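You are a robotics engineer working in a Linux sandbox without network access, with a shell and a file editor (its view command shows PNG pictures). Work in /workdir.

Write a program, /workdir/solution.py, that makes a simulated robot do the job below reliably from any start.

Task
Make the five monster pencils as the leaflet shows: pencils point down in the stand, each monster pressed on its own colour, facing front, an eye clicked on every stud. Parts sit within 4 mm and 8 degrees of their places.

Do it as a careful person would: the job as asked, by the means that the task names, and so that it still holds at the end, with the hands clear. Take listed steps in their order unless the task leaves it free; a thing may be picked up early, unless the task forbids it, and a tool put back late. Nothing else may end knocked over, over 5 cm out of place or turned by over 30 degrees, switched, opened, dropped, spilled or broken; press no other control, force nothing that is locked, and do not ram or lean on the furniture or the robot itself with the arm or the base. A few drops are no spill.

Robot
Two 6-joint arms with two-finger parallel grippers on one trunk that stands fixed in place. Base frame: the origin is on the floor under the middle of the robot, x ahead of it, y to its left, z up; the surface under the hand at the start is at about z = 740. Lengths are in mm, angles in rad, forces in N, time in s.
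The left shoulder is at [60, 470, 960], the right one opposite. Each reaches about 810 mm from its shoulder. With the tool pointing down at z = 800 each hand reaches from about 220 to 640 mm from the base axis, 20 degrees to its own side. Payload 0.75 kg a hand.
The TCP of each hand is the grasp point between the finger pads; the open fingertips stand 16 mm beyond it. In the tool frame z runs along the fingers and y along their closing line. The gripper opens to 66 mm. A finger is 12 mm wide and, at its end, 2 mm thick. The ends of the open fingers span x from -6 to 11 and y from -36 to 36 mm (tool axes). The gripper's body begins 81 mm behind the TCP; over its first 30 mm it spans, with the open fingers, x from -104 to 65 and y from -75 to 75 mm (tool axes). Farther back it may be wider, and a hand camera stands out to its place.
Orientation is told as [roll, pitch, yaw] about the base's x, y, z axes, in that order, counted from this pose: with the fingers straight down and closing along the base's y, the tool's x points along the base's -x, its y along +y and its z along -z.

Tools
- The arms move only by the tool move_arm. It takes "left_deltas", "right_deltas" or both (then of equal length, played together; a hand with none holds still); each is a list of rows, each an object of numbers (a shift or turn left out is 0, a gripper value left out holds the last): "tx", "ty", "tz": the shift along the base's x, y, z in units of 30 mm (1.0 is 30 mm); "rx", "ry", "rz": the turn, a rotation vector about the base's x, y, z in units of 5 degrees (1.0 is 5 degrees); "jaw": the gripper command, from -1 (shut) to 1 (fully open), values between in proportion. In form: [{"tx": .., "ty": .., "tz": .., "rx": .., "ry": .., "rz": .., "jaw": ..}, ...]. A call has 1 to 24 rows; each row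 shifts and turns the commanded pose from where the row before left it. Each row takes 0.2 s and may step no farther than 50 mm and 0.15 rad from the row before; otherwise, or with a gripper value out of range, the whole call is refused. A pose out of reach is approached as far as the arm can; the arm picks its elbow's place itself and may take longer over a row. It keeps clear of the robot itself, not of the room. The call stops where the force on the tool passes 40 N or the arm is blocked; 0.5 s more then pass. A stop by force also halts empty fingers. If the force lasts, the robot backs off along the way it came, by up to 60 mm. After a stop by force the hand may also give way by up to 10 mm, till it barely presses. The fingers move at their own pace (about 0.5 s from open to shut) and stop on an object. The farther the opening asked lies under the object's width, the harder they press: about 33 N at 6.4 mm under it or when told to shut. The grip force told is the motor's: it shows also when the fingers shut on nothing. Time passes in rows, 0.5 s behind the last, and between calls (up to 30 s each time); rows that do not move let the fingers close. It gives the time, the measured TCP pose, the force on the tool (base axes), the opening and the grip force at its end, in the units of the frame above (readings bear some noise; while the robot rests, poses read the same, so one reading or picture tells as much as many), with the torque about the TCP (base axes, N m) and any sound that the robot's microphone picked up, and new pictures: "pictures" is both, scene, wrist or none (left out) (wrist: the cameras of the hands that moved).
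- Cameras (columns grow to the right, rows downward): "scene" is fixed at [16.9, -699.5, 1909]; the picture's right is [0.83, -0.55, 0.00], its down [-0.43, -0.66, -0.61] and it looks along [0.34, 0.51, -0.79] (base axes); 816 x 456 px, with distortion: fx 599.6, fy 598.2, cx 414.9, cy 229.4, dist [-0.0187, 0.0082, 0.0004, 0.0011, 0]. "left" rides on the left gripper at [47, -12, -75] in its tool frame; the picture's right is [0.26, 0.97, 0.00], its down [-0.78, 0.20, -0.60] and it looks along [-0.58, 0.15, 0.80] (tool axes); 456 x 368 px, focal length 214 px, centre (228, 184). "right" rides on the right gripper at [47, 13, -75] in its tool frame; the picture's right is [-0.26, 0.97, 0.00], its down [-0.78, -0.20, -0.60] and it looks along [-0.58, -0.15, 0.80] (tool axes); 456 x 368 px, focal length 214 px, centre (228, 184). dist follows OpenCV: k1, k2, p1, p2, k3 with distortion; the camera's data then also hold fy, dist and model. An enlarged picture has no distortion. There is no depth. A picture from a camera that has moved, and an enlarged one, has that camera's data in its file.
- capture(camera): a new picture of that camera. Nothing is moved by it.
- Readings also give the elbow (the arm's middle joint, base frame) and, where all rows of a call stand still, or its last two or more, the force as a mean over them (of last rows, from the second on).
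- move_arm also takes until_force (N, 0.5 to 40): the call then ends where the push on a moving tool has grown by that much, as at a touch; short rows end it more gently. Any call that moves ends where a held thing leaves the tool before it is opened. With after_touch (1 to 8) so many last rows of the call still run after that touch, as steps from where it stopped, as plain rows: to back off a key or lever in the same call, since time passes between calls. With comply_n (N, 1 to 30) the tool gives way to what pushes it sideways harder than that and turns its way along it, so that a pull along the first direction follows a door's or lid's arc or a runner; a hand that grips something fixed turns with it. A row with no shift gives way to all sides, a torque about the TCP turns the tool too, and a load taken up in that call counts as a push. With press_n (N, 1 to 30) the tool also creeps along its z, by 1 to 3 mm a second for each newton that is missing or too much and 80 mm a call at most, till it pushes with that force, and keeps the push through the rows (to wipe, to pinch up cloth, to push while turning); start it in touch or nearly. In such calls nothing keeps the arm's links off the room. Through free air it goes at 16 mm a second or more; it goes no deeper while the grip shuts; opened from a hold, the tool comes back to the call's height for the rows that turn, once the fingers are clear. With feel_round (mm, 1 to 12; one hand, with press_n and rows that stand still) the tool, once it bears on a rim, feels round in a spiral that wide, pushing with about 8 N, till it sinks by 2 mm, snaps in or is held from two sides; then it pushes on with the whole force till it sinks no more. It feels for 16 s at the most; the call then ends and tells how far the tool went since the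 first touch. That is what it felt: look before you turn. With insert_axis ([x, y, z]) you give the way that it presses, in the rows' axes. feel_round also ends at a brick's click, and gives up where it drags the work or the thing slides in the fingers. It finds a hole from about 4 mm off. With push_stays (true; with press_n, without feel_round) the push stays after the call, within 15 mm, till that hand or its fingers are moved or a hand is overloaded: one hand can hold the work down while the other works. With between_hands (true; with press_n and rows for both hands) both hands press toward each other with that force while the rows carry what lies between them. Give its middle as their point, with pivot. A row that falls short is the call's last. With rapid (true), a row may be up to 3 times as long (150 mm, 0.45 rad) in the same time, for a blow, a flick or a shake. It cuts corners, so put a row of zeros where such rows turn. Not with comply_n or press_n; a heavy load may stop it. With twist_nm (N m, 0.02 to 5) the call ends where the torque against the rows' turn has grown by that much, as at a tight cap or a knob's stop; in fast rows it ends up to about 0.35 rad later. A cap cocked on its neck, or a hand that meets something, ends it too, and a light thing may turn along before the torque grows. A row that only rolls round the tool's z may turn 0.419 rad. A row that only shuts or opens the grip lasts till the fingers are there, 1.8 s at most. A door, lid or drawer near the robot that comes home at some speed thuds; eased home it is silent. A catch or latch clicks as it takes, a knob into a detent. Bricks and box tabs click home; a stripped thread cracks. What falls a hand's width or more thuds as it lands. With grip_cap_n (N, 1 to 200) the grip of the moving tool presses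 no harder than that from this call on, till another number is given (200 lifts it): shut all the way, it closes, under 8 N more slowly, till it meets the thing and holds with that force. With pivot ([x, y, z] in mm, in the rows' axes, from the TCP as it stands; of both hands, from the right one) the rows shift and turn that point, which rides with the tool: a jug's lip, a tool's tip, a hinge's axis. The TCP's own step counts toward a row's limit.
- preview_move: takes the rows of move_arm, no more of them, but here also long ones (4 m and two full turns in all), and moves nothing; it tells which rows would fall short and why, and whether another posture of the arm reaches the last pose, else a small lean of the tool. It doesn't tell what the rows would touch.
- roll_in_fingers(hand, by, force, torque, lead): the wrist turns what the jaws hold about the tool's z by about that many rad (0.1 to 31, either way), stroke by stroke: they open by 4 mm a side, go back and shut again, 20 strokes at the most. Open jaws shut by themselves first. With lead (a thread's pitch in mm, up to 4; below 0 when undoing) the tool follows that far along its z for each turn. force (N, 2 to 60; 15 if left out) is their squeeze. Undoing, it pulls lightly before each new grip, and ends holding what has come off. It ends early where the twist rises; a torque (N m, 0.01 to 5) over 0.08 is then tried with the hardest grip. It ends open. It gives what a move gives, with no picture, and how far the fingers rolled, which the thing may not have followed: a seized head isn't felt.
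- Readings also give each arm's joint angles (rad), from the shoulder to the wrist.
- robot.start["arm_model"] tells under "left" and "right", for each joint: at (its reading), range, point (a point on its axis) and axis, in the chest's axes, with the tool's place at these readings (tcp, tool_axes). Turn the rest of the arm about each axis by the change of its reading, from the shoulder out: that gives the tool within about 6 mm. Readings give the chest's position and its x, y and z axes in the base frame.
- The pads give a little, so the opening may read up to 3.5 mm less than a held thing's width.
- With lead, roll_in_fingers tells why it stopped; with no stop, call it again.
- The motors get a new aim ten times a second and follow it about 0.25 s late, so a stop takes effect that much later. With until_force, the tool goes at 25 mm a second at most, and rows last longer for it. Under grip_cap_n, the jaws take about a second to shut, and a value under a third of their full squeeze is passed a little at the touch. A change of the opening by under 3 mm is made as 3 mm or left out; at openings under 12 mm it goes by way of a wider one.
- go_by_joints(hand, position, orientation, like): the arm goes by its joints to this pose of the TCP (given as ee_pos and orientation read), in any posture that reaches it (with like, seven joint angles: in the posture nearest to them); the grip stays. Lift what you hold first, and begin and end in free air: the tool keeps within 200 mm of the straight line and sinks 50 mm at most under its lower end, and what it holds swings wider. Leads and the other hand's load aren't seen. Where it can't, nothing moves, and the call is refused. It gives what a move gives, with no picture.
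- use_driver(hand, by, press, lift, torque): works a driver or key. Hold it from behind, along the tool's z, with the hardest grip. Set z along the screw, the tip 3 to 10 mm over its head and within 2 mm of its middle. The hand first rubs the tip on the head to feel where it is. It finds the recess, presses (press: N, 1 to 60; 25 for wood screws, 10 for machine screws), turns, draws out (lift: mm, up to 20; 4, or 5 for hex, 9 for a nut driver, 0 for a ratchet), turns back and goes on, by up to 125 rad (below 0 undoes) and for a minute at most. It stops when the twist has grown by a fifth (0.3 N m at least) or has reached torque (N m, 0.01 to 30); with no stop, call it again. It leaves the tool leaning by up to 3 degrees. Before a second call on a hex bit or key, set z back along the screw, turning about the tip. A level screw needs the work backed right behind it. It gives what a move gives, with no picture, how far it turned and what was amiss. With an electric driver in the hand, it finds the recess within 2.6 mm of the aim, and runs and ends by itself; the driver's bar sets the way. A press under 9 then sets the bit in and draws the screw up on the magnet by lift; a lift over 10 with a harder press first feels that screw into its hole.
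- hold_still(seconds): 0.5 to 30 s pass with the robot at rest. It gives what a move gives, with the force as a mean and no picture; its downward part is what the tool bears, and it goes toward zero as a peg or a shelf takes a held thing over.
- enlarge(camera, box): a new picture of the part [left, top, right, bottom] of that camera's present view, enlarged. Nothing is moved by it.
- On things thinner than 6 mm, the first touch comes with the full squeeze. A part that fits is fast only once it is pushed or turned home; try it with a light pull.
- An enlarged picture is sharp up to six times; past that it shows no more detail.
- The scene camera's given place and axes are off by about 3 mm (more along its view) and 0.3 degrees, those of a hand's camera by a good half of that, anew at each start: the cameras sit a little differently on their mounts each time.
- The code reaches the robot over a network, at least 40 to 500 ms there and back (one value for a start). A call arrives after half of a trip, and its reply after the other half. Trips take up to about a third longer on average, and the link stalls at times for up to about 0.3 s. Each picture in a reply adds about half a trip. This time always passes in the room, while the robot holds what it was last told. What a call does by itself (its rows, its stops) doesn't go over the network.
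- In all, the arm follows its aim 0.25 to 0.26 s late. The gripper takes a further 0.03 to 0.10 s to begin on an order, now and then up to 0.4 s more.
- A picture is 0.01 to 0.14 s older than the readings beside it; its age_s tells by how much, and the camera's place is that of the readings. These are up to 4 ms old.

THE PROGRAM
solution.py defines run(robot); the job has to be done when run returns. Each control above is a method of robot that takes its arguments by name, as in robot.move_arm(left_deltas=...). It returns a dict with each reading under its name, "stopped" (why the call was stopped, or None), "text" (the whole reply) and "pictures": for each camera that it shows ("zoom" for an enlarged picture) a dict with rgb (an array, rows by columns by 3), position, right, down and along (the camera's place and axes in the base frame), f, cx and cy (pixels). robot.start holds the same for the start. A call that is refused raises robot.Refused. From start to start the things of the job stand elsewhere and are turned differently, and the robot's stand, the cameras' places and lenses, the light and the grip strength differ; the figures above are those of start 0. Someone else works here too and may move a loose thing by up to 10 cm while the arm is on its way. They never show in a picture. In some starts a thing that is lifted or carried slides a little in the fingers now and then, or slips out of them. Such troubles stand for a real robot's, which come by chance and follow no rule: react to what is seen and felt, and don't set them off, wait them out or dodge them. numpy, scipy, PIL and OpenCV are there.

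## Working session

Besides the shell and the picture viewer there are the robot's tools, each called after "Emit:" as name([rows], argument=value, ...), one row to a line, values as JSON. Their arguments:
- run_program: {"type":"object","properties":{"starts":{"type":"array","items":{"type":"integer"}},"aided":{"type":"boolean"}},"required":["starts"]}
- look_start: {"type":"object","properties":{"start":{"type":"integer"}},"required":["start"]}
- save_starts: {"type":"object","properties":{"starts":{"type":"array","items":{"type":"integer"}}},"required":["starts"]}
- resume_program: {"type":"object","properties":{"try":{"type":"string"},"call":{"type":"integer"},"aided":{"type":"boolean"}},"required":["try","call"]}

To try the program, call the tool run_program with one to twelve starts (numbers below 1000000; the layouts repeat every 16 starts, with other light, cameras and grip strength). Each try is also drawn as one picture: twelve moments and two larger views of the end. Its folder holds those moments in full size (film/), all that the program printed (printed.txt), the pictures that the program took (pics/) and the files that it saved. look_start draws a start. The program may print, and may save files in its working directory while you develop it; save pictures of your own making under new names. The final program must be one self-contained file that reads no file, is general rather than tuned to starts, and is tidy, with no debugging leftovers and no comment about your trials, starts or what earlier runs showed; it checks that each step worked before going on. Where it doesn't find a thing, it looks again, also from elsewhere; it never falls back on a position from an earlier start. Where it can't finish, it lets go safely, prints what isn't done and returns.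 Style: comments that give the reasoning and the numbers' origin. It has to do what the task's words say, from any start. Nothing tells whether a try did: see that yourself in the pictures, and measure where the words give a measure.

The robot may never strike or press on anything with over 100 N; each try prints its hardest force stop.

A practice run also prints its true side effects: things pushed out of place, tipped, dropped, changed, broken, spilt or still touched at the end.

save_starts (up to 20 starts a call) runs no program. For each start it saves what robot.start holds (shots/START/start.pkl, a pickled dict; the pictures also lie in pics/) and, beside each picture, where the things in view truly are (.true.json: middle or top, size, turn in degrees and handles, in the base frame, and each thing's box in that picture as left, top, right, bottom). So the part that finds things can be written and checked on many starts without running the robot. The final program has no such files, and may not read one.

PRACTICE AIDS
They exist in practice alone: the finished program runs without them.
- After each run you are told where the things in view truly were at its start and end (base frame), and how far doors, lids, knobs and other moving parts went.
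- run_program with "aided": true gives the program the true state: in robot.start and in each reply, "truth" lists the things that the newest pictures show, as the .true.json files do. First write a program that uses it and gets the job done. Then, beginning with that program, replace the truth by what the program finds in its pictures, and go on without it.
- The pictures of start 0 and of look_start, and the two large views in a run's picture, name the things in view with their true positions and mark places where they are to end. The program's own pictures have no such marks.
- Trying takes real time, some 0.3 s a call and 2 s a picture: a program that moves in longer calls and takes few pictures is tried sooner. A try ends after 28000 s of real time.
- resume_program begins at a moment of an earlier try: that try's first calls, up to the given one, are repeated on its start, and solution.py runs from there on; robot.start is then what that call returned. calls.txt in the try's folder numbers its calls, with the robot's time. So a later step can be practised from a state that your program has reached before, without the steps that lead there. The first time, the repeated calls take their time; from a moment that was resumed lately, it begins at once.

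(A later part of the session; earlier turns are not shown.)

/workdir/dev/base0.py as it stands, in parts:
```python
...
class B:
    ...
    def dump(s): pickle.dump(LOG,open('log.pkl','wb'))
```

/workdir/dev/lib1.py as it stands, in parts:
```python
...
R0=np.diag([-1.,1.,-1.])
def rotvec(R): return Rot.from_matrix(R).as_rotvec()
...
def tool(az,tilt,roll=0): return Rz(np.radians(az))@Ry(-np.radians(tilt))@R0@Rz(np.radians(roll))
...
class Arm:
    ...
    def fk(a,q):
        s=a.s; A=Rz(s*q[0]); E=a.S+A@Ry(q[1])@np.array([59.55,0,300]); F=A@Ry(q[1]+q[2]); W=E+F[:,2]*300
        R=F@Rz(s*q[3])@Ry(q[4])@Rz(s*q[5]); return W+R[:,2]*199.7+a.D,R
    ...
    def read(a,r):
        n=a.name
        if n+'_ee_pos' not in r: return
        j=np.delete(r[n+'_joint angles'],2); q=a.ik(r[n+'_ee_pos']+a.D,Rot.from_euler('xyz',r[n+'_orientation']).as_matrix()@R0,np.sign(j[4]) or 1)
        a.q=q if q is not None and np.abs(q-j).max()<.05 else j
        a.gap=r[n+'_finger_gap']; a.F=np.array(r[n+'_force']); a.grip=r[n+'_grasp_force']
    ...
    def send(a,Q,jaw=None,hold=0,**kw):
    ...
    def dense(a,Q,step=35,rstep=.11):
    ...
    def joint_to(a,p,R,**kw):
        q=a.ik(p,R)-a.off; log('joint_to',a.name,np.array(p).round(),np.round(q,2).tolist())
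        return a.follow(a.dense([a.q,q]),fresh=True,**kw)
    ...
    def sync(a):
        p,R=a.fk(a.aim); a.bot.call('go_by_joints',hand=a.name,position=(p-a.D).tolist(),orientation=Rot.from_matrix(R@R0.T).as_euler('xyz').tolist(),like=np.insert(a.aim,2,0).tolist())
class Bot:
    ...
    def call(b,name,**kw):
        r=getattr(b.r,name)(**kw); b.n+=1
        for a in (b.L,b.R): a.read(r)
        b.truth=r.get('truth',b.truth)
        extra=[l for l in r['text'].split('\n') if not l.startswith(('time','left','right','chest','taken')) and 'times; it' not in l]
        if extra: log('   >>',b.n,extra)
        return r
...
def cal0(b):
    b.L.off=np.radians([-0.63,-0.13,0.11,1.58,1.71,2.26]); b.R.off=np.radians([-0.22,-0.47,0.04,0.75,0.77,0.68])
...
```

View /tmp/a.png

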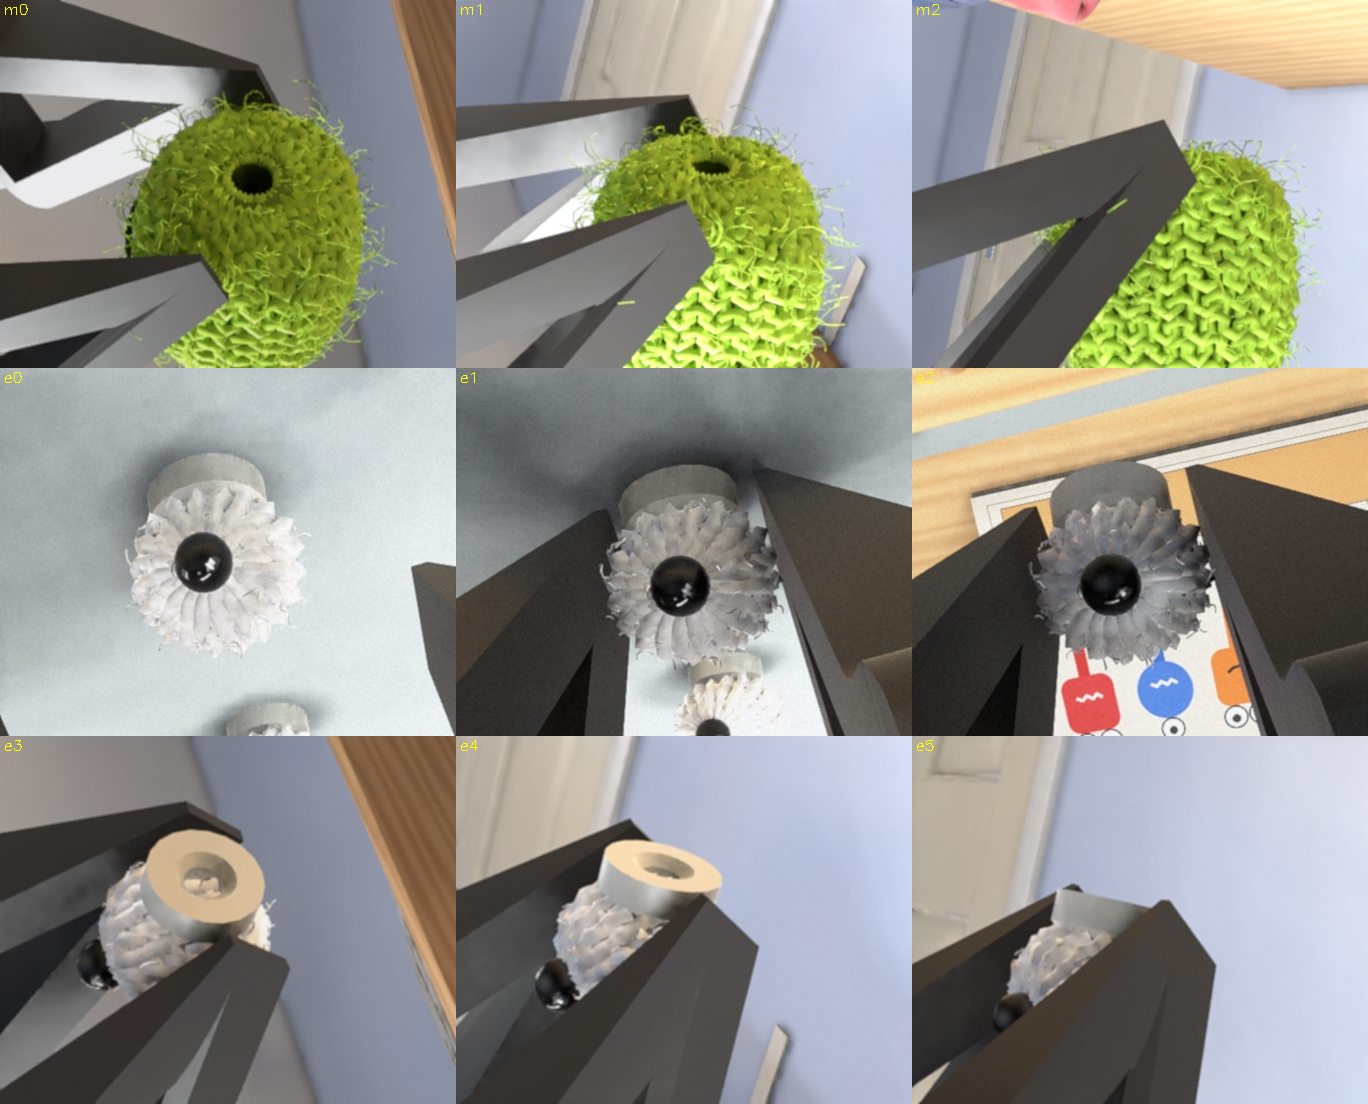

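```bash
cd /workdir; cat > dev/comp.py <<'E'
import sys,os; os.chdir('/tmp'); exec(open('/workdir/dev/lib1.py').read())
np.set_printoptions(suppress=True,precision=1,linewidth=190)
D=pickle.load(open('/workdir/runs/011_start0/D.pkl','rb'))
A={n:Arm(None,n) for n in('left','right')}
def jac(a,q):
    p,R=a.fk(q); J=np.zeros((6,6))
    for i in range(6):
        qq=q.copy(); qq[i]+=1e-5; pp,RR=a.fk(qq); J[:,i]=np.r_[pp-p,rotvec(RR@R.T)]/1e-5
    return J
sift=cv2.SIFT_create(contrastThreshold=0.02)
def feats(p):
    G=cv2.resize(cv2.cvtColor(p['rgb'],cv2.COLOR_RGB2GRAY),None,fx=2,fy=2,interpolation=cv2.INTER_CUBIC)
    m=(cv2.erode(cv2.medianBlur(G,9),np.ones((7,7)))>60).astype(np.uint8)
    k,d=sift.detectAndCompute(G,m); return (np.array([x.pt for x in k])+.25)/2,d
for n,tag,aim,q,r in D:
    a=A[n]; J=jac(a,q); F=np.array(r[n+'_force']); T=np.array(r[n+'_torque'])
    tau=J[:3].T@F/1000+J[3:].T@T
    print(n[0],str(tag).ljust(4),'aim-q',(aim-q)*1e3,'tau',np.round(tau,2).tolist(),'F',F,'T',T.round(2).tolist())
E
python3 dev/comp.py
```

```text
l free aim-q [  1.3 -11.3  -4.7  -4.5  -1.6   1. ] tau [-1.04, -0.05, 1.79, 0.21, 1.13, 0.02] F [-4.5  6.4  1.6] T [-0.19, 0.0, -0.11]
l 15   aim-q [ -1.4   6.6   2.4   3.9 -12.    0.2] tau [-0.39, -5.13, -1.24, -0.38, 1.03, 0.02] F [-5.   4.8 10.7] T [0.17, 0.09, 0.15]
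l 25   aim-q [ -2.7  21.2   6.2   5.4 -17.1  12.7] tau [-0.23, -8.65, -2.54, -0.83, 1.63, -0.1] F [-7.4  6.  17.9] T [0.64, 0.14, 0.37]
l 35   aim-q [ -2.6  37.1   6.5  13.6 -16.2  16.9] tau [0.95, -11.89, -4.6, -1.22, 1.28, -0.22] F [-8.2  4.  23.4] T [0.86, 0.17, 0.41]
l 45   aim-q [ -2.7  53.    6.8  22.1 -15.7  16.9] tau [0.53, -15.62, -5.64, -1.57, 1.95, -0.25] F [-11.4   7.5  30.8] T [0.97, 0.18, 0.48]
l 55   aim-q [ -3.4  70.2   4.3  29.7 -17.7  18. ] tau [0.28, -17.81, -5.95, -1.8, 2.61, -0.34] F [-14.2  10.3  35.5] T [1.17, 0.16, 0.55]
l 35   aim-q [ 0.4 30.5 12.  34.6  5.5 21.1] tau [-1.1, -10.69, -5.95, -2.04, -0.09, -0.49] F [ 1.   2.4 18.3] T [0.28, -0.28, -0.39]
l 15   aim-q [ 1.  -0.6  9.  19.2 10.2  9.2] tau [0.2, -6.26, -5.52, -1.41, -1.61, -0.25] F [ 6.  -4.8  8.6] T [-0.05, -0.23, -0.34]
l free aim-q [ 1.5 -8.5 -6.8 -7.9 -0.6  8.3] tau [-0.44, -0.17, 1.31, 0.16, 0.51, -0.03] F [-3.9  4.8  1.6] T [0.08, -0.14, 0.14]
l 15   aim-q [ 0.9 11.2 -4.1  2.9  1.2  4.8] tau [-0.89, -5.74, -2.0, -0.21, 0.89, 0.04] F [-3.   5.6 10.5] T [-0.11, 0.14, -0.16]
l 25   aim-q [ 1.  22.5 -0.9 22.1 -1.8 -6. ] tau [-0.49, -7.94, -3.36, -0.54, 1.23, -0.09] F [-3.4  5.1 13.9] T [0.0, -0.01, -0.16]
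l 35   aim-q [ 1.2 35.6  3.8 14.6 -4.4  7.6] tau [-0.45, -9.73, -3.97, -0.79, 1.84, -0.29] F [-5.1  6.5 17.1] T [0.2, -0.3, -0.03]
l 45   aim-q [ 1.4 49.5  5.8 17.8 -3.9 13. ] tau [-0.83, -13.26, -6.39, -1.03, 2.29, -0.21] F [-3.4  5.9 22.3] T [0.11, -0.09, -0.18]
l 55   aim-q [ 1.2 61.   9.6 23.9 -9.5 12.9] tau [-0.7, -15.29, -7.24, -1.25, 2.75, -0.31] F [-4.7  7.1 25.7] T [0.15, -0.18, -0.24]
l 35   aim-q [  1.5  23.7  20.1  22.9 -12.8  -1.9] tau [0.29, -10.4, -7.37, -1.25, 1.63, -0.2] F [ 3.  -4.1 14.9] T [0.12, -0.43, 0.12]
l 15   aim-q [ 1.3 -0.9 15.9 -5.7 -4.2 12. ] tau [-0.16, -5.36, -4.51, -0.72, 0.73, -0.07] F [ 3.9 -4.   7. ] T [0.02, -0.29, 0.11]
r free aim-q [ 4.6 -6.3  3.2  1.8  1.4 -7.8] tau [-0.52, -4.06, -3.37, -0.67, -0.82, 0.14] F [4.  2.8 5.8] T [0.01, 0.05, -0.16]
r 15   aim-q [ 2.1 17.   5.   6.4 -2.3  5.6] tau [0.48, -8.88, -4.4, -0.95, 0.1, -0.01] F [-2.7 -1.  15.9] T [-0.26, 0.14, -0.17]
r 25   aim-q [ 0.8 33.1  4.3 13.9 -5.1 11.2] tau [0.2, -12.06, -5.2, -1.38, 0.85, -0.13] F [-5.5 -4.  22.5] T [-0.56, 0.18, -0.25]
r 35   aim-q [-0.1 49.1  4.5 20.  -7.3 16.2] tau [-0.22, -14.66, -6.21, -1.86, 1.36, -0.24] F [-6.4 -5.4 27.6] T [-0.94, 0.2, -0.41]
r 45   aim-q [ 0.2 65.7  3.7 22.9 -8.2 22.6] tau [-0.49, -16.68, -5.43, -1.87, 2.62, -0.31] F [-12.5 -11.5  32.9] T [-1.05, 0.22, -0.42]
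r 55   aim-q [-0.2 -0.5  1.5 -1.9 -1.9  3.3] tau [0.56, -0.85, -1.41, -0.28, -0.65, -0.06] F [2.5 3.6 0.6] T [-0.15, -0.02, -0.04]
r 35   aim-q [ 1.1 44.5  9.9 32.3  5.7 12.3] tau [-1.25, -7.65, -4.07, -1.63, -0.04, -0.37] F [ 0.8 -2.7 12.9] T [-0.19, -0.3, 0.31]
r 15   aim-q [ 0.3 12.7  9.9 17.5  2.2  1.2] tau [0.36, -3.86, -3.34, -0.83, -1.17, -0.15] F [3.4 3.4 5.1] T [0.06, -0.16, 0.22]
r free aim-q [ 1.4 -3.9 10.6  5.9 -3.8 -9.9] tau [-0.12, -4.66, -3.91, -0.39, 0.04, 0.22] F [3.6 3.1 6.2] T [0.33, 0.18, 0.15]
r 15   aim-q [ 0.8 23.1  6.6 -6.3 -4.1 -4. ] tau [-0.55, -8.76, -4.74, -0.45, 1.11, 0.27] F [-1.1 -2.3 14.2] T [0.32, 0.04, -0.04]
r 25   aim-q [  4.9  37.6   6.8   5.5  -3.  -11.1] tau [-1.0, -11.24, -4.83, -0.4, 1.68, 0.31] F [-4.7 -7.2 19.5] T [0.37, 0.17, 0.05]
r 35   aim-q [ 8.5 49.7 10.9  1.1 -9.6 -7.7] tau [-2.02, -13.15, -5.41, -0.45, 2.44, 0.31] F [-5.3 -9.9 23. ] T [0.34, 0.13, -0.01]
r 45   aim-q [  7.5  65.8   9.3   4.2 -15.4  11. ] tau [-1.63, -17.14, -5.35, -0.66, 3.62, -0.05] F [-13.4 -16.6  32.1] T [-0.27, -0.01, -0.3]
r 55   aim-q [-0.9 -0.1 -0.3  2.7 -2.8 -2.6] tau [-0.12, 0.27, -0.31, -0.07, 0.08, -0.03] F [ 1.5  1.5 -0.9] T [-0.07, -0.1, -0.11]
r 35   aim-q [  5.   47.7  14.4  -5.8 -13.8 -10.9] tau [-0.51, -8.9, -5.48, -0.62, 1.36, 0.24] F [ 0.7 -0.2 13.5] T [0.32, -0.14, -0.1]
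r 15   aim-q [ 1.8 19.1 13.5 -9.8 -5.3 -3.1] tau [0.42, -4.29, -4.11, -0.48, 0.19, 0.19] F [3.8 5.1 5. ] T [0.24, -0.13, -0.1]
```

```bash
cd /workdir; ls /tmp/*.pkl; cat >> dev/comp.py <<'E'
V,T=pickle.load(open('/tmp/005_start0_tr.pkl','rb')); V2,X=pickle.load(open('/tmp/005_start0_ba.pkl','rb'))
DD=np.array([V[i]['d'][j] for t in T for i,j in t]); ID=np.array([k for k,t in enumerate(T) for _ in t])
ok=(X[ID,0]>690)&(X[ID,0]<900)&(X[ID,2]>745); DD,ID=DD[ok],ID[ok]
for n,tag,aim,q,r in D:
    p=r['pictures'][n]; uv,d=feats(p); d=np.sqrt(d/d.sum(1,keepdims=True)).astype(np.float32)
    M=cv2.BFMatcher().match(d,DD); M=[m for m in M if m.distance<.35]
    K=np.array([[p['f'],0,p['cx']],[0,p['f'],p['cy']],[0,0,1]])
    if len(M)<8: print('few'); continue
    o,rv,tv,inl=cv2.solvePnPRansac(X[ID[[m.trainIdx for m in M]]],uv[[m.queryIdx for m in M]],K,None,reprojectionError=1.,iterationsCount=2000)
    if not o: print('no'); continue
    Rc=cv2.Rodrigues(rv)[0].T; c=-Rc@tv[:,0]; Rr=np.stack([p['right'],p['down'],p['along']],1); t=np.array(r[n+'_ee_pos']); dR=Rc@Rr.T
    tt=c+dR@(t-p['position'])
    print(n[0],tag,len(inl),'true-read',tt-t,np.degrees(rotvec(dR)),'true',tt)
E
python3 dev/comp.py | tail -32
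```

```text
/tmp/005_start0_ba.pkl
/tmp/005_start0_tr.pkl
/tmp/005_start6_ba.pkl
/tmp/005_start6_tr.pkl
l free 44 true-read [-0.4  7.4  1.2] [-0.9  1.9  4.2] true [506.3  97.8 829.4]
l 15 47 true-read [ 1.4  8.7 -1.1] [-1.   1.3  4.1] true [510.4  96.5 825.1]
l 25 51 true-read [ 1.5  8.6 -3.2] [-1.1  1.   4.1] true [512.1  94.2 822.7]
l 35 57 true-read [ 0.2  7.9 -0.1] [-1.2  1.5  4.3] true [513.2  91.5 825.8]
l 45 50 true-read [ 1.6 10.  -1.5] [-1.   1.2  4.1] true [517.   91.4 824.4]
l 55 49 true-read [0.6 7.6 0.2] [-1.1  1.4  4.4] true [517.7  87.4 825.9]
l 35 63 true-read [ 1.2  9.2 -2.9] [-1.1  1.1  4.1] true [518.2  89.6 823.1]
l 15 53 true-read [ 3.1  5.5 -3.1] [-1.3  1.   4.5] true [515.8  89.5 822.9]
l free 29 true-read [ 7.9  7.5 -3.4] [-1.9  0.1  4.6] true [500.5  21.  819.4]
l 15 26 true-read [11.8  6.9 -1.6] [-2.3  0.1  4.5] true [506.   16.8 819.6]
l 25 16 true-read [ 5.6  4.  -0.9] [-2.3  0.2  5. ] true [502.   11.4 819.6]
l 35 21 true-read [10.3  9.3  0.2] [-2.4  0.2  4. ] true [509.1  14.7 820.4]
l 45 13 true-read [ 13.4   8.4 -11.6] [-2.7 -1.8  4. ] true [513.9  11.3 808.1]
l 55 24 true-read [13.   4.4  0.2] [-2.7 -0.1  4.7] true [516.1   4.9 819.4]
l 35 13 true-read [11.8 20.7 -1.5] [-1.9 -0.1  2.3] true [513.9  24.2 818.5]
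l 15 18 true-read [14.3 15.3 -0.2] [-1.8  0.2  3. ] true [512.   22.9 820.9]
r free 24 true-read [ 6.9 -1.7 -5.9] [ 0.4 -0.7 -1.7] true [513.1 -68.7 818.8]
r 15 55 true-read [-1.3 -5.6 -1.2] [ 0.1  0.4 -1.3] true [506.5 -69.4 823.2]
r 25 37 true-read [ 1.   1.1 -3.2] [-0.5 -0.1 -2.7] true [510.3 -61.2 821. ]
r 35 43 true-read [ 3.1 -1.4 -4. ] [ 0.3 -0.4 -2. ] true [514.2 -61.8 820.3]
r 45 56 true-read [ 1.4 -3.9 -2. ] [ 0.   0.  -1.7] true [514.4 -62.6 822.2]
r 55 48 true-read [-1.5 -3.   1.1] [ 0.2  0.8 -1.8] true [512.8 -60.4 826.1]
r 35 55 true-read [-0.4 -0.3 -1.9] [ 0.3  0.2 -2.2] true [513.5 -58.3 822.9]
r 15 56 true-read [-0.5 -3.6 -1.5] [ 0.2  0.3 -1.6] true [508.5 -65.4 823. ]
r free 13 true-read [  8.9  -1.4 -14.5] [ 0.8 -2.5 -2.2] true [505.6 -20.6 806.6]
r 15 20 true-read [ -2.1 -14.6  17.6] [ 0.2  2.7 -0.3] true [495.6 -32.1 838.2]
r 25 28 true-read [-2.1 -6.7  6.5] [ 0.5  1.1 -1.6] true [498.9 -23.5 826.7]
r 35 31 true-read [  4.3 -17.3   9.2] [0.1 1.1 0.3] true [509.7 -34.1 828.8]
r 45 29 true-read [ 6.7  2.  -4. ] [ 1.3 -1.2 -2.5] true [513.8 -13.1 815.8]
r 55 5 true-read [125.6  68.1 501.4] [ -3.6  83.  -13.3] true [ 633.8   53.6 1321.7]
r 35 17 true-read [-12.  -24.7   8.6] [0.  1.8 1.1] true [492.7 -40.2 828.2]
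r 15 38 true-read [ 0.8 -8.4  5.2] [ 0.2  0.7 -1.3] true [500.  -25.4 825.8]
```

```bash
cd /workdir; sed -i "s/and 'times; it' not in l\]/and 'times; it' not in l and 'stops so far' not in l]/" dev/lib1.py
cat > dev/t8.py <<'E'
def run(robot):
    b=Bot(robot); cal0(b); L,A=b.L,b.R; L.sync(); A.sync(); D=[]
    L.joint_to([300,380,1000],tool(0,0))
    for P,R in (([500,-50,980],tool(15,50)),([430,-200,860],tool(0,20))):
        A.joint_to(P,R); a0=A.aim.copy(); amp=np.array([6,30,16,16,16,16])*1e-3
        for s in np.r_[np.linspace(0,1,9),np.linspace(1,-1,21)[1:],np.linspace(-1,1,21)[1:],[1,1,1,.5,.5,.5,0,0,0,-.5,-.5,-.5,-1,-1,-1,1,1,1]]:
            r=A.send([a0+amp*s]); D.append((r['time'],A.aim-a0,A.q-a0,A.F,r['right_torque']))
    pickle.dump(D,open('D.pkl','wb'))
E
cat dev/lib1.py dev/t8.py > solution.py
```

```text
(no output)
```

Emit:
run_program(starts=[0], aided=true)

```text
start 0: the program crashed; ended at 90 s after 70 calls; force stops 0; side effects: none; picture: runs/012_start0/film.png
truly, at the start (base frame, mm): class pencil middle [507.0, 347.0, 767.0], turned -90.0 degrees; class pencil middle [507.0, 233.0, 767.0], turned -90.0 degrees; class pencil middle [507.0, 385.0, 767.0], turned -90.0 degrees; class pencil middle [507.0, 309.0, 767.0], turned -90.0 degrees; class pencil middle [507.0, 271.0, 767.0], turned -90.0 degrees; knitted monster middle [530.0, -242.0, 792.0], turned -81.0 degrees; snap-on eye middle [442.0, -101.0, 758.0], turned -98.0 degrees; knitted monster middle [615.0, -205.0, 792.0], turned -90.0 degrees; snap-on eye middle [432.0, -172.0, 758.0], turned -107.0 degrees; snap-on eye middle [432.0, -223.0, 758.0], turned -126.0 degrees; knitted monster middle [530.0, -317.0, 792.0], turned -93.0 degrees;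 snap-on eye middle [432.0, -276.0, 758.0], turned -97.0 degrees; snap-on eye middle [377.0, -145.0, 758.0], turned -126.0 degrees; knitted monster middle [615.0, -355.0, 792.0], turned -104.0 degrees; snap-on eye middle [377.0, -199.0, 758.0], turned -50.0 degrees; knitted monster middle [615.0, -280.0, 792.0], turned -85.0 degrees
truly, at the end (base frame, mm): class pencil middle [507.0, 347.0, 767.0], turned -90.0 degrees; class pencil middle [507.0, 233.0, 767.0], turned -90.0 degrees; class pencil middle [507.0, 385.0, 767.0], turned -90.0 degrees; class pencil middle [507.0, 309.0, 767.0], turned -90.0 degrees; class pencil middle [507.0, 271.0, 767.0], turned -90.0 degrees; knitted monster middle [530.0, -242.0, 792.0], turned -81.0 degrees; snap-on eye middle [442.0, -101.0, 758.0], turned -98.0 degrees; knitted monster middle [615.0, -205.0, 792.0], turned -90.0 degrees; snap-on eye middle [432.0, -172.0, 758.0], turned -107.0 degrees; snap-on eye middle [432.0, -223.0, 758.0], turned -126.0 degrees; knitted monster middle [530.0, -317.0, 792.0], turned -93.0 degrees; snap-on eye middle [432.0, -276.0, 758.0], turned -97.0 degrees; snap-on eye middle [377.0, -145.0, 758.0], turned -126.0 degrees; knitted monster middle [615.0, -355.0, 792.0], turned -104.0 degrees; snap-on eye middle [377.0, -199.0, 758.0], turned -50.0 degrees; knitted monster middle [615.0, -280.0, 792.0], turned -85.0 degrees
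Traceback (most recent call last):
  File "solution.py", line 131, in run
    r=A.send([a0+amp*s]); D.append((r['time'],A.aim-a0,A.q-a0,A.F,r['right_torque']))
  File "solution.py", line 42, in send
    r=a.bot.call('move_arm',**{a.name+'_deltas':rows[:24]},**kw); rows=rows[24:]
  File "solution.py", line 99, in call
    r=getattr(b.r,name)(**kw); b.n+=1
Refused: row 1 steps farther than a row can; nothing moved
```

```bash
cd /workdir; sed -i 's/r=A.send(\[a0+amp\*s\])/r=A.send(A.dense([A.aim,a0+amp*s]))/' dev/t8.py; cat dev/lib1.py dev/t8.py > solution.py
```

```text
(no output)
```

Emit:
run_program(starts=[1], aided=true)

```text
start 1: the program ran to its end; ended at 125 s after 140 calls; force stops 0; side effects: none; picture: runs/013_start1/film.png
truly, at the start (base frame, mm): class pencil middle [457.0, 347.0, 767.0], turned -90.0 degrees; class pencil middle [457.0, 233.0, 767.0], turned -90.0 degrees; class pencil middle [457.0, 385.0, 767.0], turned -90.0 degrees; class pencil middle [457.0, 309.0, 767.0], turned -90.0 degrees; class pencil middle [457.0, 271.0, 767.0], turned -90.0 degrees; knitted monster middle [480.0, -242.0, 792.0], turned -81.0 degrees; snap-on eye middle [382.0, -120.0, 758.0], turned -65.0 degrees; knitted monster middle [565.0, -205.0, 792.0], turned -90.0 degrees; snap-on eye middle [382.0, -172.0, 758.0], turned -107.0 degrees; snap-on eye middle [382.0, -223.0, 758.0], turned -126.0 degrees; knitted monster middle [480.0, -317.0, 792.0], turned -93.0 degrees; snap-on eye middle [382.0, -276.0, 758.0], turned -97.0 degrees; snap-on eye middle [327.0, -145.0, 758.0], turned -126.0 degrees; knitted monster middle [565.0, -355.0, 792.0], turned -104.0 degrees; snap-on eye middle [327.0, -199.0, 758.0], turned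 -50.0 degrees; knitted monster middle [565.0, -280.0, 792.0], turned -85.0 degrees
truly, at the end (base frame, mm): class pencil middle [457.0, 347.0, 767.0], turned -90.0 degrees; class pencil middle [457.0, 233.0, 767.0], turned -90.0 degrees; class pencil middle [457.0, 385.0, 767.0], turned -90.0 degrees; class pencil middle [457.0, 309.0, 767.0], turned -90.0 degrees; class pencil middle [457.0, 271.0, 767.0], turned -90.0 degrees; knitted monster middle [480.0, -242.0, 792.0], turned -81.0 degrees; snap-on eye middle [382.0, -120.0, 758.0], turned -65.0 degrees; knitted monster middle [565.0, -205.0, 792.0], turned -90.0 degrees; snap-on eye middle [382.0, -172.0, 758.0], turned -107.0 degrees; snap-on eye middle [382.0, -223.0, 758.0], turned -126.0 degrees; knitted monster middle [480.0, -317.0, 792.0], turned -93.0 degrees; snap-on eye middle [382.0, -276.0, 758.0], turned -97.0 degrees; snap-on eye middle [327.0, -145.0, 758.0], turned -126.0 degrees; knitted monster middle [565.0, -355.0, 792.0], turned -104.0 degrees; snap-on eye middle [327.0, -199.0, 758.0], turned -50.0 degrees; knitted monster middle [565.0, -280.0, 792.0], turned -85.0 degrees
```

```bash
cd /workdir; python3 -c "import matplotlib; print(matplotlib.__version__)"; cat > /tmp/p.py <<'E'
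import pickle,numpy as np,cv2,sys
D=pickle.load(open('/workdir/runs/013_start1/D.pkl','rb')); n=len(D)//2
im=np.full((2*300,6*260,3),255,np.uint8)
for k in range(2):
    A=np.array([d[1] for d in D[k*n:k*n+n]])*1e3; Q=np.array([d[2] for d in D[k*n:k*n+n]])*1e3
    for j in range(6):
        s=110/np.abs(A[:,j]).max(); P=np.c_[130+260*j+A[:,j]*s,150+300*k-(Q[:,j]-Q[:,j].mean())*s].astype(int)
        cv2.polylines(im,[P[:49]],False,(200,0,0))
        for i,p in enumerate(P): cv2.circle(im,tuple(p),2,(0,0,255) if i>=49 else (200,0,0),-1)
        cv2.putText(im,f'j{j} amp {110/s:.0f} mean {Q[:,j].mean():.1f}',(260*j+5,300*k+15),0,.45,(0,0,0))
cv2.imwrite('/tmp/a.png',im)
np.set_printoptions(suppress=True,precision=1,linewidth=170)
for d in D[:n][9:49:2]+D[:n][49:]: print(d[1]*1e3,(d[1]-d[2])*1e3,d[3])
E
python3 /tmp/p.py
```

```text
[ 5.4 27.  14.4 14.4 14.4 14.4] [ 0.4 -9.9 -4.5 -0.6  0.5 -4.6] [-1.4 -4.5  1.1]
[ 4.2 21.  11.2 11.2 11.2 11.2] [ -0.7 -16.7  -6.9  -0.8  -6.6  -4.1] [1.3 0.4 1.4]
[ 3. 15.  8.  8.  8.  8.] [ -1.4 -20.7  -7.9  -4.8  -5.8   3. ] [-1.  -0.9  0.6]
[1.8 9.  4.8 4.8 4.8 4.8] [ -0.5 -27.4  -9.5  -3.3  -2.4  -1.7] [-0.1  1.6 -0.8]
[0.6 3.  1.6 1.6 1.6 1.6] [ -0.1 -32.4 -12.7  -4.1   0.    0.6] [ 0.6  1.8 -2.2]
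[-0.6 -3.  -1.6 -1.6 -1.6 -1.6] [  0.4 -38.  -11.5  -8.8  -0.4   3. ] [-3.5 -3.9 -4.5]
[-1.8 -9.  -4.8 -4.8 -4.8 -4.8] [ -1.6 -43.2 -12.9   5.5  -3.5 -12. ] [ 2.2  3.7 -3.7]
[ -3. -15.  -8.  -8.  -8.  -8.] [ -2.4 -42.5 -14.2  -1.9  -4.5   0.6] [ 2.3  5.  -3.4]
[ -4.2 -21.  -11.2 -11.2 -11.2 -11.2] [ -2.8 -47.4 -12.1 -14.1  -7.4  10. ] [-1.3  0.5 -5.5]
[ -5.4 -27.  -14.4 -14.4 -14.4 -14.4] [ -1.4 -46.3  -8.8 -13.1  -7.1   8. ] [ 0.5  1.8 -4.3]
[ -5.4 -27.  -14.4 -14.4 -14.4 -14.4] [ -1.7 -43.2  -9.2   5.   -5.8  -7.6] [ 1.2  0.9 -3.2]
[ -4.2 -21.  -11.2 -11.2 -11.2 -11.2] [ -0.  -37.7  -2.9  -1.8  -6.8  -1.2] [ 3.6  3.6 -1.7]
[ -3. -15.  -8.  -8.  -8.  -8.] [  1.2 -30.8  -1.8  -3.4   0.4   4.1] [5.7 7.4 0.7]
[-1.8 -9.  -4.8 -4.8 -4.8 -4.8] [  2.6 -23.   -6.2   6.3   5.3  -8. ] [5.7 6.5 1.5]
[-0.6 -3.  -1.6 -1.6 -1.6 -1.6] [  3.1 -17.9  -1.8  -2.4   1.9   0. ] [3.6 4.  1.8]
[0.6 3.  1.6 1.6 1.6 1.6] [  1.8 -12.2  -2.7   5.5   1.9  -7.2] [3.6 1.7 2.3]
[1.8 9.  4.8 4.8 4.8 4.8] [ 2.8 -7.3 -3.6 -1.9  0.5  0.8] [-2.5 -4.8 -0.2]
[ 3. 15.  8.  8.  8.  8.] [ 4.  -7.3 -1.8 -7.8  1.5  6.6] [-3.1 -5.1  1.3]
[ 4.2 21.  11.2 11.2 11.2 11.2] [ 2.6 -8.1 -3.8  2.6  0.5 -4.2] [-2.4 -3.5  2. ]
[ 5.4 27.  14.4 14.4 14.4 14.4] [ 0.9 -5.4  0.1  7.3 -1.8 -7.2] [ 0.1 -2.   1.3]
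[ 6. 30. 16. 16. 16. 16.] [ 0.3 -6.6 -0.4  3.8 -2.8 -3.1] [-1.4 -2.6  2.1]
[ 6. 30. 16. 16. 16. 16.] [ 0.1 -6.7 -1.2  4.7 -2.3 -4.3] [-1.3 -2.2  1.1]
[ 6. 30. 16. 16. 16. 16.] [-0.1 -6.8 -1.8  5.4 -2.  -5.3] [-1.1 -2.6  1.5]
[ 3. 15.  8.  8.  8.  8.] [ -2.7 -21.4  -8.4  -4.5  -9.7  -3.4] [-3.5 -5.  -0.5]
[ 3. 15.  8.  8.  8.  8.] [ -2.7 -22.1  -7.4   0.   -9.2  -5.6] [-3.1 -3.3 -0.5]
[ 3. 15.  8.  8.  8.  8.] [ -2.7 -22.3  -6.4  -0.8  -9.8  -4.5] [-1.8 -2.7 -0.7]
[0. 0. 0. 0. 0. 0.] [ -5.9 -37.5 -12.8  -4.5  -9.3  -0.9] [-3.3 -1.9 -3.5]
[0. 0. 0. 0. 0. 0.] [ -5.  -36.1 -13.3  -5.6  -7.2   0.9] [-2.1 -2.  -3.2]
[0. 0. 0. 0. 0. 0.] [ -5.8 -36.6 -11.6  -2.6  -9.   -2.8] [-0.9 -1.9 -2.9]
[ -3. -15.  -8.  -8.  -8.  -8.] [ -2.8 -46.9 -13.1  -9.9  -9.1   3. ] [-1.3 -1.  -5.4]
[ -3. -15.  -8.  -8.  -8.  -8.] [ -3.3 -45.1 -12.6 -10.4  -8.2   3.4] [-0.6  0.6 -4.7]
[ -3. -15.  -8.  -8.  -8.  -8.] [ -3.2 -45.1 -10.8  -8.4  -9.8   1.3] [-1.   1.2 -4.3]
[ -6. -30. -16. -16. -16. -16.] [ -0.2 -46.4  -9.5 -14.1  -6.7  12.5] [-1.2  0.1 -4.5]
[ -6. -30. -16. -16. -16. -16.] [  0.3 -44.7 -11.2 -12.8  -3.6  11.7] [-0.7  1.2 -5. ]
[ -6. -30. -16. -16. -16. -16.] [  0.  -44.5  -9.2 -14.5  -5.8  12.7] [-0.8  0.5 -3.7]
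[ 6. 30. 16. 16. 16. 16.] [  6.7  -9.9  14.6 -11.5  -0.6  16.4] [2.4 1.8 4.2]
[ 6. 30. 16. 16. 16. 16.] [  6.2 -10.4  10.9  -7.5  -0.5  11.8] [1.8 0.7 3.1]
[ 6. 30. 16. 16. 16. 16.] [  6.5 -10.7  11.2 -10.4  -1.1  14.3] [0.8 1.  2.2]Traceback (most recent call last):
  File "<string>", line 1, in <module>
    import matplotlib; print(matplotlib.__version__)
    ^^^^^^^^^^^^^^^^^
ModuleNotFoundError: No module named 'matplotlib'
```

View /tmp/a.png

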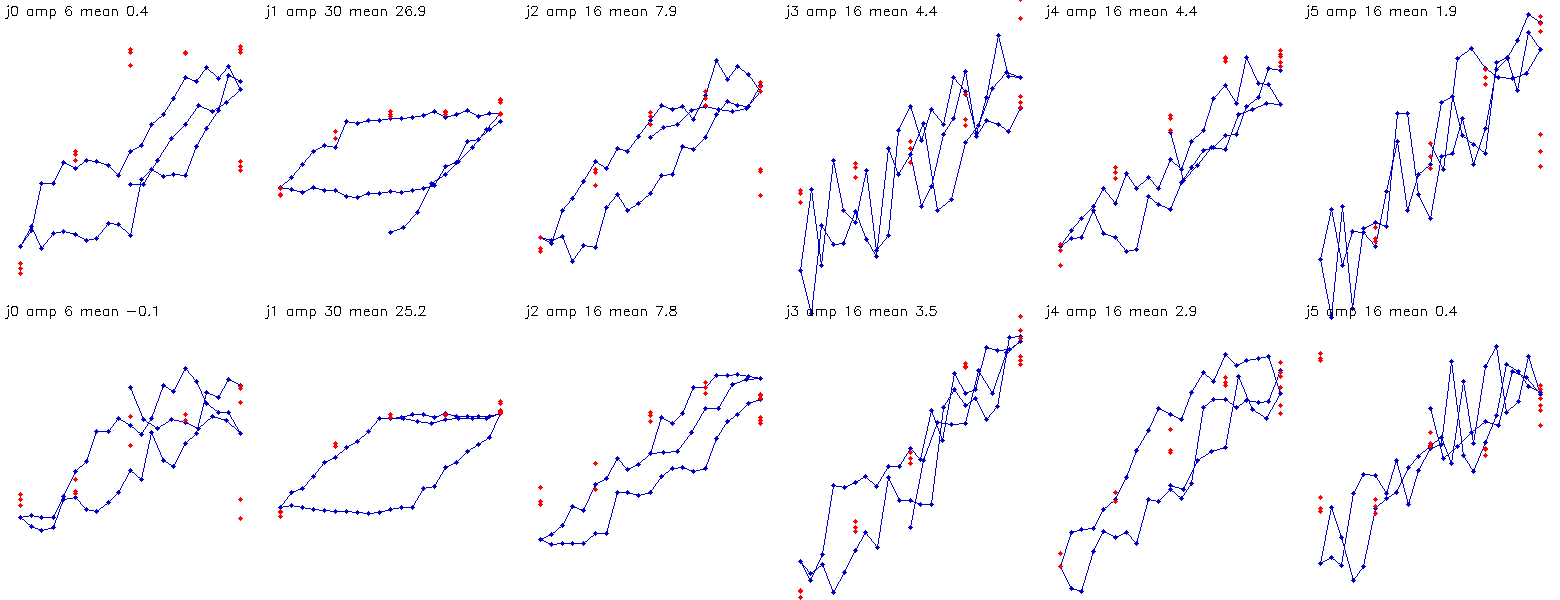

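```bash
cd /workdir; cat > /tmp/p.py <<'E'
import sys,os; os.chdir('/tmp'); exec(open('/workdir/dev/lib1.py').read())
np.set_printoptions(suppress=True,precision=2,linewidth=190)
D=pickle.load(open('/workdir/runs/011_start0/D.pkl','rb'))
A={n:Arm(None,n) for n in('left','right')}
for n,tag,aim,q,r in D[:24]:
    a=A[n]; j=np.delete(r[n+'_joint angles'],2); p,R=a.fk(j); Rr=Rot.from_euler('xyz',r[n+'_orientation']).as_matrix()@R0
    c=r['pictures'][n]; C=np.stack([c['right'],c['down'],c['along']],1); 
    print(n[0],'pos',p-a.D-r[n+'_ee_pos'],'ori',rotvec(R@Rr.T)*1e3,'cam/joint',rotvec(R.T@C)*1e3,'cam/ori',rotvec(Rr.T@C)*1e3, Rr.T@(c['position']-r[n+'_ee_pos']))
print({k:v for k,v in r.items() if k not in('pictures','truth','text')}); print({k:v for k,v in c.items() if k!='rgb'})
E
python3 /tmp/p.py
```

```text
l pos [-0.07  0.28 -0.21] ori [ 1.92  1.75 -0.1 ] cam/joint [-543.78 -418.77 1262.43] cam/ori [-543.55 -416.74 1264.36] [ 46.43 -14.02 -76.04]
l pos [ 0.39  0.29 -0.29] ori [ 0.89  0.6  -0.7 ] cam/joint [-543.32 -417.47 1262.41] cam/ori [-542.95 -417.13 1263.66] [ 46.65 -13.85 -75.43]
l pos [ 0.01  0.11 -0.43] ori [ 0.58 -0.11 -1.97] cam/joint [-544.32 -417.94 1261.8 ] cam/ori [-543.45 -419.08 1263.41] [ 46.5  -13.6  -75.41]
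l pos [-0.08  0.12 -0.02] ori [ 0.09  0.52 -0.56] cam/joint [-544.31 -419.08 1263.49] cam/ori [-543.62 -418.99 1263.97] [ 46.55 -13.92 -75.42]
l pos [-0.29  0.5  -0.66] ori [0.51 1.77 0.94] cam/joint [-544.64 -419.62 1264.37] cam/ori [-544.27 -417.41 1264.55] [ 46.65 -13.76 -75.68]
l pos [-0.45 -0.26 -0.27] ori [ 0.91  0.82 -0.27] cam/joint [-544.41 -418.17 1262.17] cam/ori [-544.1  -417.38 1263.21] [ 46.6  -13.83 -75.41]
l pos [0.57 0.41 0.27] ori [-0.27 -0.14  0.99] cam/joint [-544.27 -417.88 1263.92] cam/ori [-544.89 -417.45 1263.12] [ 46.45 -13.87 -75.38]
l pos [ 0.13  0.62 -0.24] ori [2.19 1.64 1.66] cam/joint [-543.39 -419.44 1263.11] cam/ori [-544.4  -416.28 1264.21] [ 46.43 -13.84 -75.81]
l pos [0.12 0.29 0.27] ori [0.54 1.14 0.13] cam/joint [-544.35 -417.95 1263.28] cam/ori [-543.55 -416.85 1263.45] [ 45.99 -13.22 -74.9 ]
l pos [-0.38 -0.51  0.3 ] ori [ 0.7  -0.17 -2.24] cam/joint [-544.9  -416.55 1262.54] cam/ori [-543.31 -417.92 1263.94] [ 46.14 -13.4  -74.86]
l pos [-0.39 -0.35  0.34] ori [ 1.78  0.03 -1.6 ] cam/joint [-545.03 -416.8  1262.42] cam/ori [-543.71 -417.08 1264.56] [ 46.22 -13.22 -74.92]
l pos [-0.3  -0.27  0.56] ori [ 0.02 -1.44 -0.05] cam/joint [-543.96 -416.57 1262.71] cam/ori [-545.01 -417.56 1263.13] [ 46.18 -13.38 -74.95]
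l pos [-0.47 -0.51 -0.05] ori [ 0.89 -0.54 -1.34] cam/joint [-545.44 -416.61 1262.29] cam/ori [-544.74 -417.52 1263.64] [ 46.06 -13.57 -74.85]
l pos [-0.67 -0.11 -0.4 ] ori [ 1.85  1.4  -0.63] cam/joint [-545.75 -418.25 1262.55] cam/ori [-544.08 -416.91 1264.08] [ 46.04 -13.43 -74.99]
l pos [-0.54  0.02 -0.46] ori [2.64 1.44 1.19] cam/joint [-545.05 -418.48 1262.51] cam/ori [-544.75 -415.46 1264.3 ] [ 46.21 -13.66 -74.76]
l pos [-0.05 -0.3   0.25] ori [ 0.76 -1.45  1.05] cam/joint [-544.16 -417.37 1262.72] cam/ori [-546.04 -417.23 1263.48] [ 45.98 -13.58 -74.83]
r pos [-0.22  0.21  0.06] ori [-0.73  1.84  0.87] cam/joint [-448.39 -583.02 1759.72] cam/ori [-446.93 -581.4  1758.89] [ 47.01  12.31 -76.04]
r pos [ 0.58 -0.23  0.5 ] ori [ 1.46  0.27 -0.89] cam/joint [-447.65 -581.38 1756.99] cam/ori [-447.57 -581.15 1758.76] [ 47.05  12.1  -76.08]
r pos [0.13 0.04 0.09] ori [-0.05  1.59  0.58] cam/joint [-448.61 -582.36 1758.49] cam/ori [-447.54 -580.77 1758.4 ] [ 47.2   12.46 -76.12]
r pos [ 0.46 -0.21  0.4 ] ori [ 1.59  1.41 -0.52] cam/joint [-447.84 -582.09 1757.9 ] cam/ori [-447.05 -580.74 1759.79] [ 47.03  12.3  -76.02]
r pos [-0.24  0.22  0.18] ori [-1.27  0.99 -0.62] cam/joint [-448.76 -581.78 1759.18] cam/ori [-446.92 -582.1  1758.6 ] [ 47.14  12.42 -76.02]
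r pos [0.39 0.25 0.81] ori [ 0.29 -1.4   2.54] cam/joint [-445.91 -581.89 1759.56] cam/ori [-448.81 -580.8  1758.23] [ 47.3   12.5  -75.97]
r pos [-0.09 -0.03  0.04] ori [-1.38  1.57  1.85] cam/joint [-448.49 -582.54 1759.81] cam/ori [-447.58 -580.55 1757.96] [ 47.11  12.37 -75.87]
r pos [ 0.35 -0.1   0.92] ori [1.87 0.58 0.19] cam/joint [-447.48 -581.99 1757.3 ] cam/ori [-447.96 -580.54 1758.88] [ 47.36  12.13 -76.24]
{'stopped': None, 'time': 138.4, 'left_ee_pos': [298.0, 380.9, 1001.0], 'left_orientation': [0.011, -0.037, -0.058], 'left_force': [-1.1, 0.0, -0.5], 'left_mean force': [-0.76, -0.08, -0.17], 'left_torque': [-0.01, -0.07, 0.02], 'left_finger_gap': 49.9, 'left_grasp_force': 0.1, 'left_joint angles': [0.377, -0.346, 0.0, 2.124, -0.023, 1.333, 0.323], 'left_elbow': [18.2, 487.1, 1262.0], 'right_ee_pos': [509.0, -61.8, 824.5], 'right_orientation': [-0.007, -0.634, 0.051], 'right_force': [3.4, 3.4, 5.1], 'right_mean force': [3.93, 2.69, 5.6], 'right_torque': [0.06, -0.16, 0.22], 'right_finger_gap': 49.9, 'right_grasp_force': 0.0, 'right_joint angles': [0.883, 0.799, 0.0, 1.258, -0.696, 0.759, 1.272], 'right_elbow': [223.1, -272.0, 1126.1], "right joints allow a turn about the tool's z of": [1.745, -4.189], 'chest position': [-0.1, -0.1, 960.1], 'chest axes': [[1.0, 0.0, 0.0001], [0.0, 1.0, -0.0001], [-0.0001, 0.0001, 1.0]], 'stops so far': '1, the hardest at 40 N'}
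{'position': array([425.2, -53.4, 857.8]), 'right': array([0.16, 0.98, 0.15]), 'down': array([ 0.28, -0.19,  0.94]), 'along': array([ 0.95, -0.11, -0.31]), 'f': 214.5, 'cx': 228.0, 'cy': 184.0, 'age_s': 0.091}
```

```bash
cd /workdir; cat > dev/t8.py <<'E'
def run(robot):
    b=Bot(robot); cal0(b); L,A=b.L,b.R; L.sync(); A.sync(); D=[]
    L.joint_to([300,380,1000],tool(0,0))
    A.joint_to([500,-50,980],tool(15,40)); a0=A.aim.copy()
    for j,amp in ((0,8),(2,16),(4,12),(3,14)):
        for s in np.r_[np.linspace(0,1,9),np.linspace(1,-1,17)[1:],np.linspace(-1,1,17)[1:],[1,-1,-1,1,1,0,-1,0,2,0,-2,0]]:
            q=a0.copy(); q[j]+=amp*s*1e-3
            r=A.send(A.dense([A.aim,q])); r.pop('truth',0); D.append((j,A.aim.copy(),r))
    pickle.dump(D,open('D.pkl','wb'))
E
cat dev/lib1.py dev/t8.py > solution.py
```

```text
(no output)
```

Emit:
run_program(starts=[0], aided=true)

```text
start 0: the program ran to its end; ended at 272 s after 217 calls; force stops 0; side effects: none; picture: runs/014_start0/film.png
truly, at the start (base frame, mm): class pencil middle [507.0, 347.0, 767.0], turned -90.0 degrees; class pencil middle [507.0, 233.0, 767.0], turned -90.0 degrees; class pencil middle [507.0, 385.0, 767.0], turned -90.0 degrees; class pencil middle [507.0, 309.0, 767.0], turned -90.0 degrees; class pencil middle [507.0, 271.0, 767.0], turned -90.0 degrees; knitted monster middle [530.0, -242.0, 792.0], turned -81.0 degrees; snap-on eye middle [442.0, -101.0, 758.0], turned -98.0 degrees; knitted monster middle [615.0, -205.0, 792.0], turned -90.0 degrees; snap-on eye middle [432.0, -172.0, 758.0], turned -107.0 degrees; snap-on eye middle [432.0, -223.0, 758.0], turned -126.0 degrees; knitted monster middle [530.0, -317.0, 792.0], turned -93.0 degrees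; snap-on eye middle [432.0, -276.0, 758.0], turned -97.0 degrees; snap-on eye middle [377.0, -145.0, 758.0], turned -126.0 degrees; knitted monster middle [615.0, -355.0, 792.0], turned -104.0 degrees; snap-on eye middle [377.0, -199.0, 758.0], turned -50.0 degrees; knitted monster middle [615.0, -280.0, 792.0], turned -85.0 degrees
truly, at the end (base frame, mm): class pencil middle [507.0, 347.0, 767.0], turned -90.0 degrees; class pencil middle [507.0, 233.0, 767.0], turned -90.0 degrees; class pencil middle [507.0, 385.0, 767.0], turned -90.0 degrees; class pencil middle [507.0, 309.0, 767.0], turned -90.0 degrees; class pencil middle [507.0, 271.0, 767.0], turned -90.0 degrees; knitted monster middle [530.0, -242.0, 792.0], turned -81.0 degrees; snap-on eye middle [442.0, -101.0, 758.0], turned -98.0 degrees; knitted monster middle [615.0, -205.0, 792.0], turned -90.0 degrees; snap-on eye middle [432.0, -172.0, 758.0], turned -107.0 degrees; snap-on eye middle [432.0, -223.0, 758.0], turned -126.0 degrees; knitted monster middle [530.0, -317.0, 792.0], turned -93.0 degrees; snap-on eye middle [432.0, -276.0, 758.0], turned -97.0 degrees; snap-on eye middle [377.0, -145.0, 758.0], turned -126.0 degrees; knitted monster middle [615.0, -355.0, 792.0], turned -104.0 degrees; snap-on eye middle [377.0, -199.0, 758.0], turned -50.0 degrees; knitted monster middle [615.0, -280.0, 792.0], turned -85.0 degrees
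```

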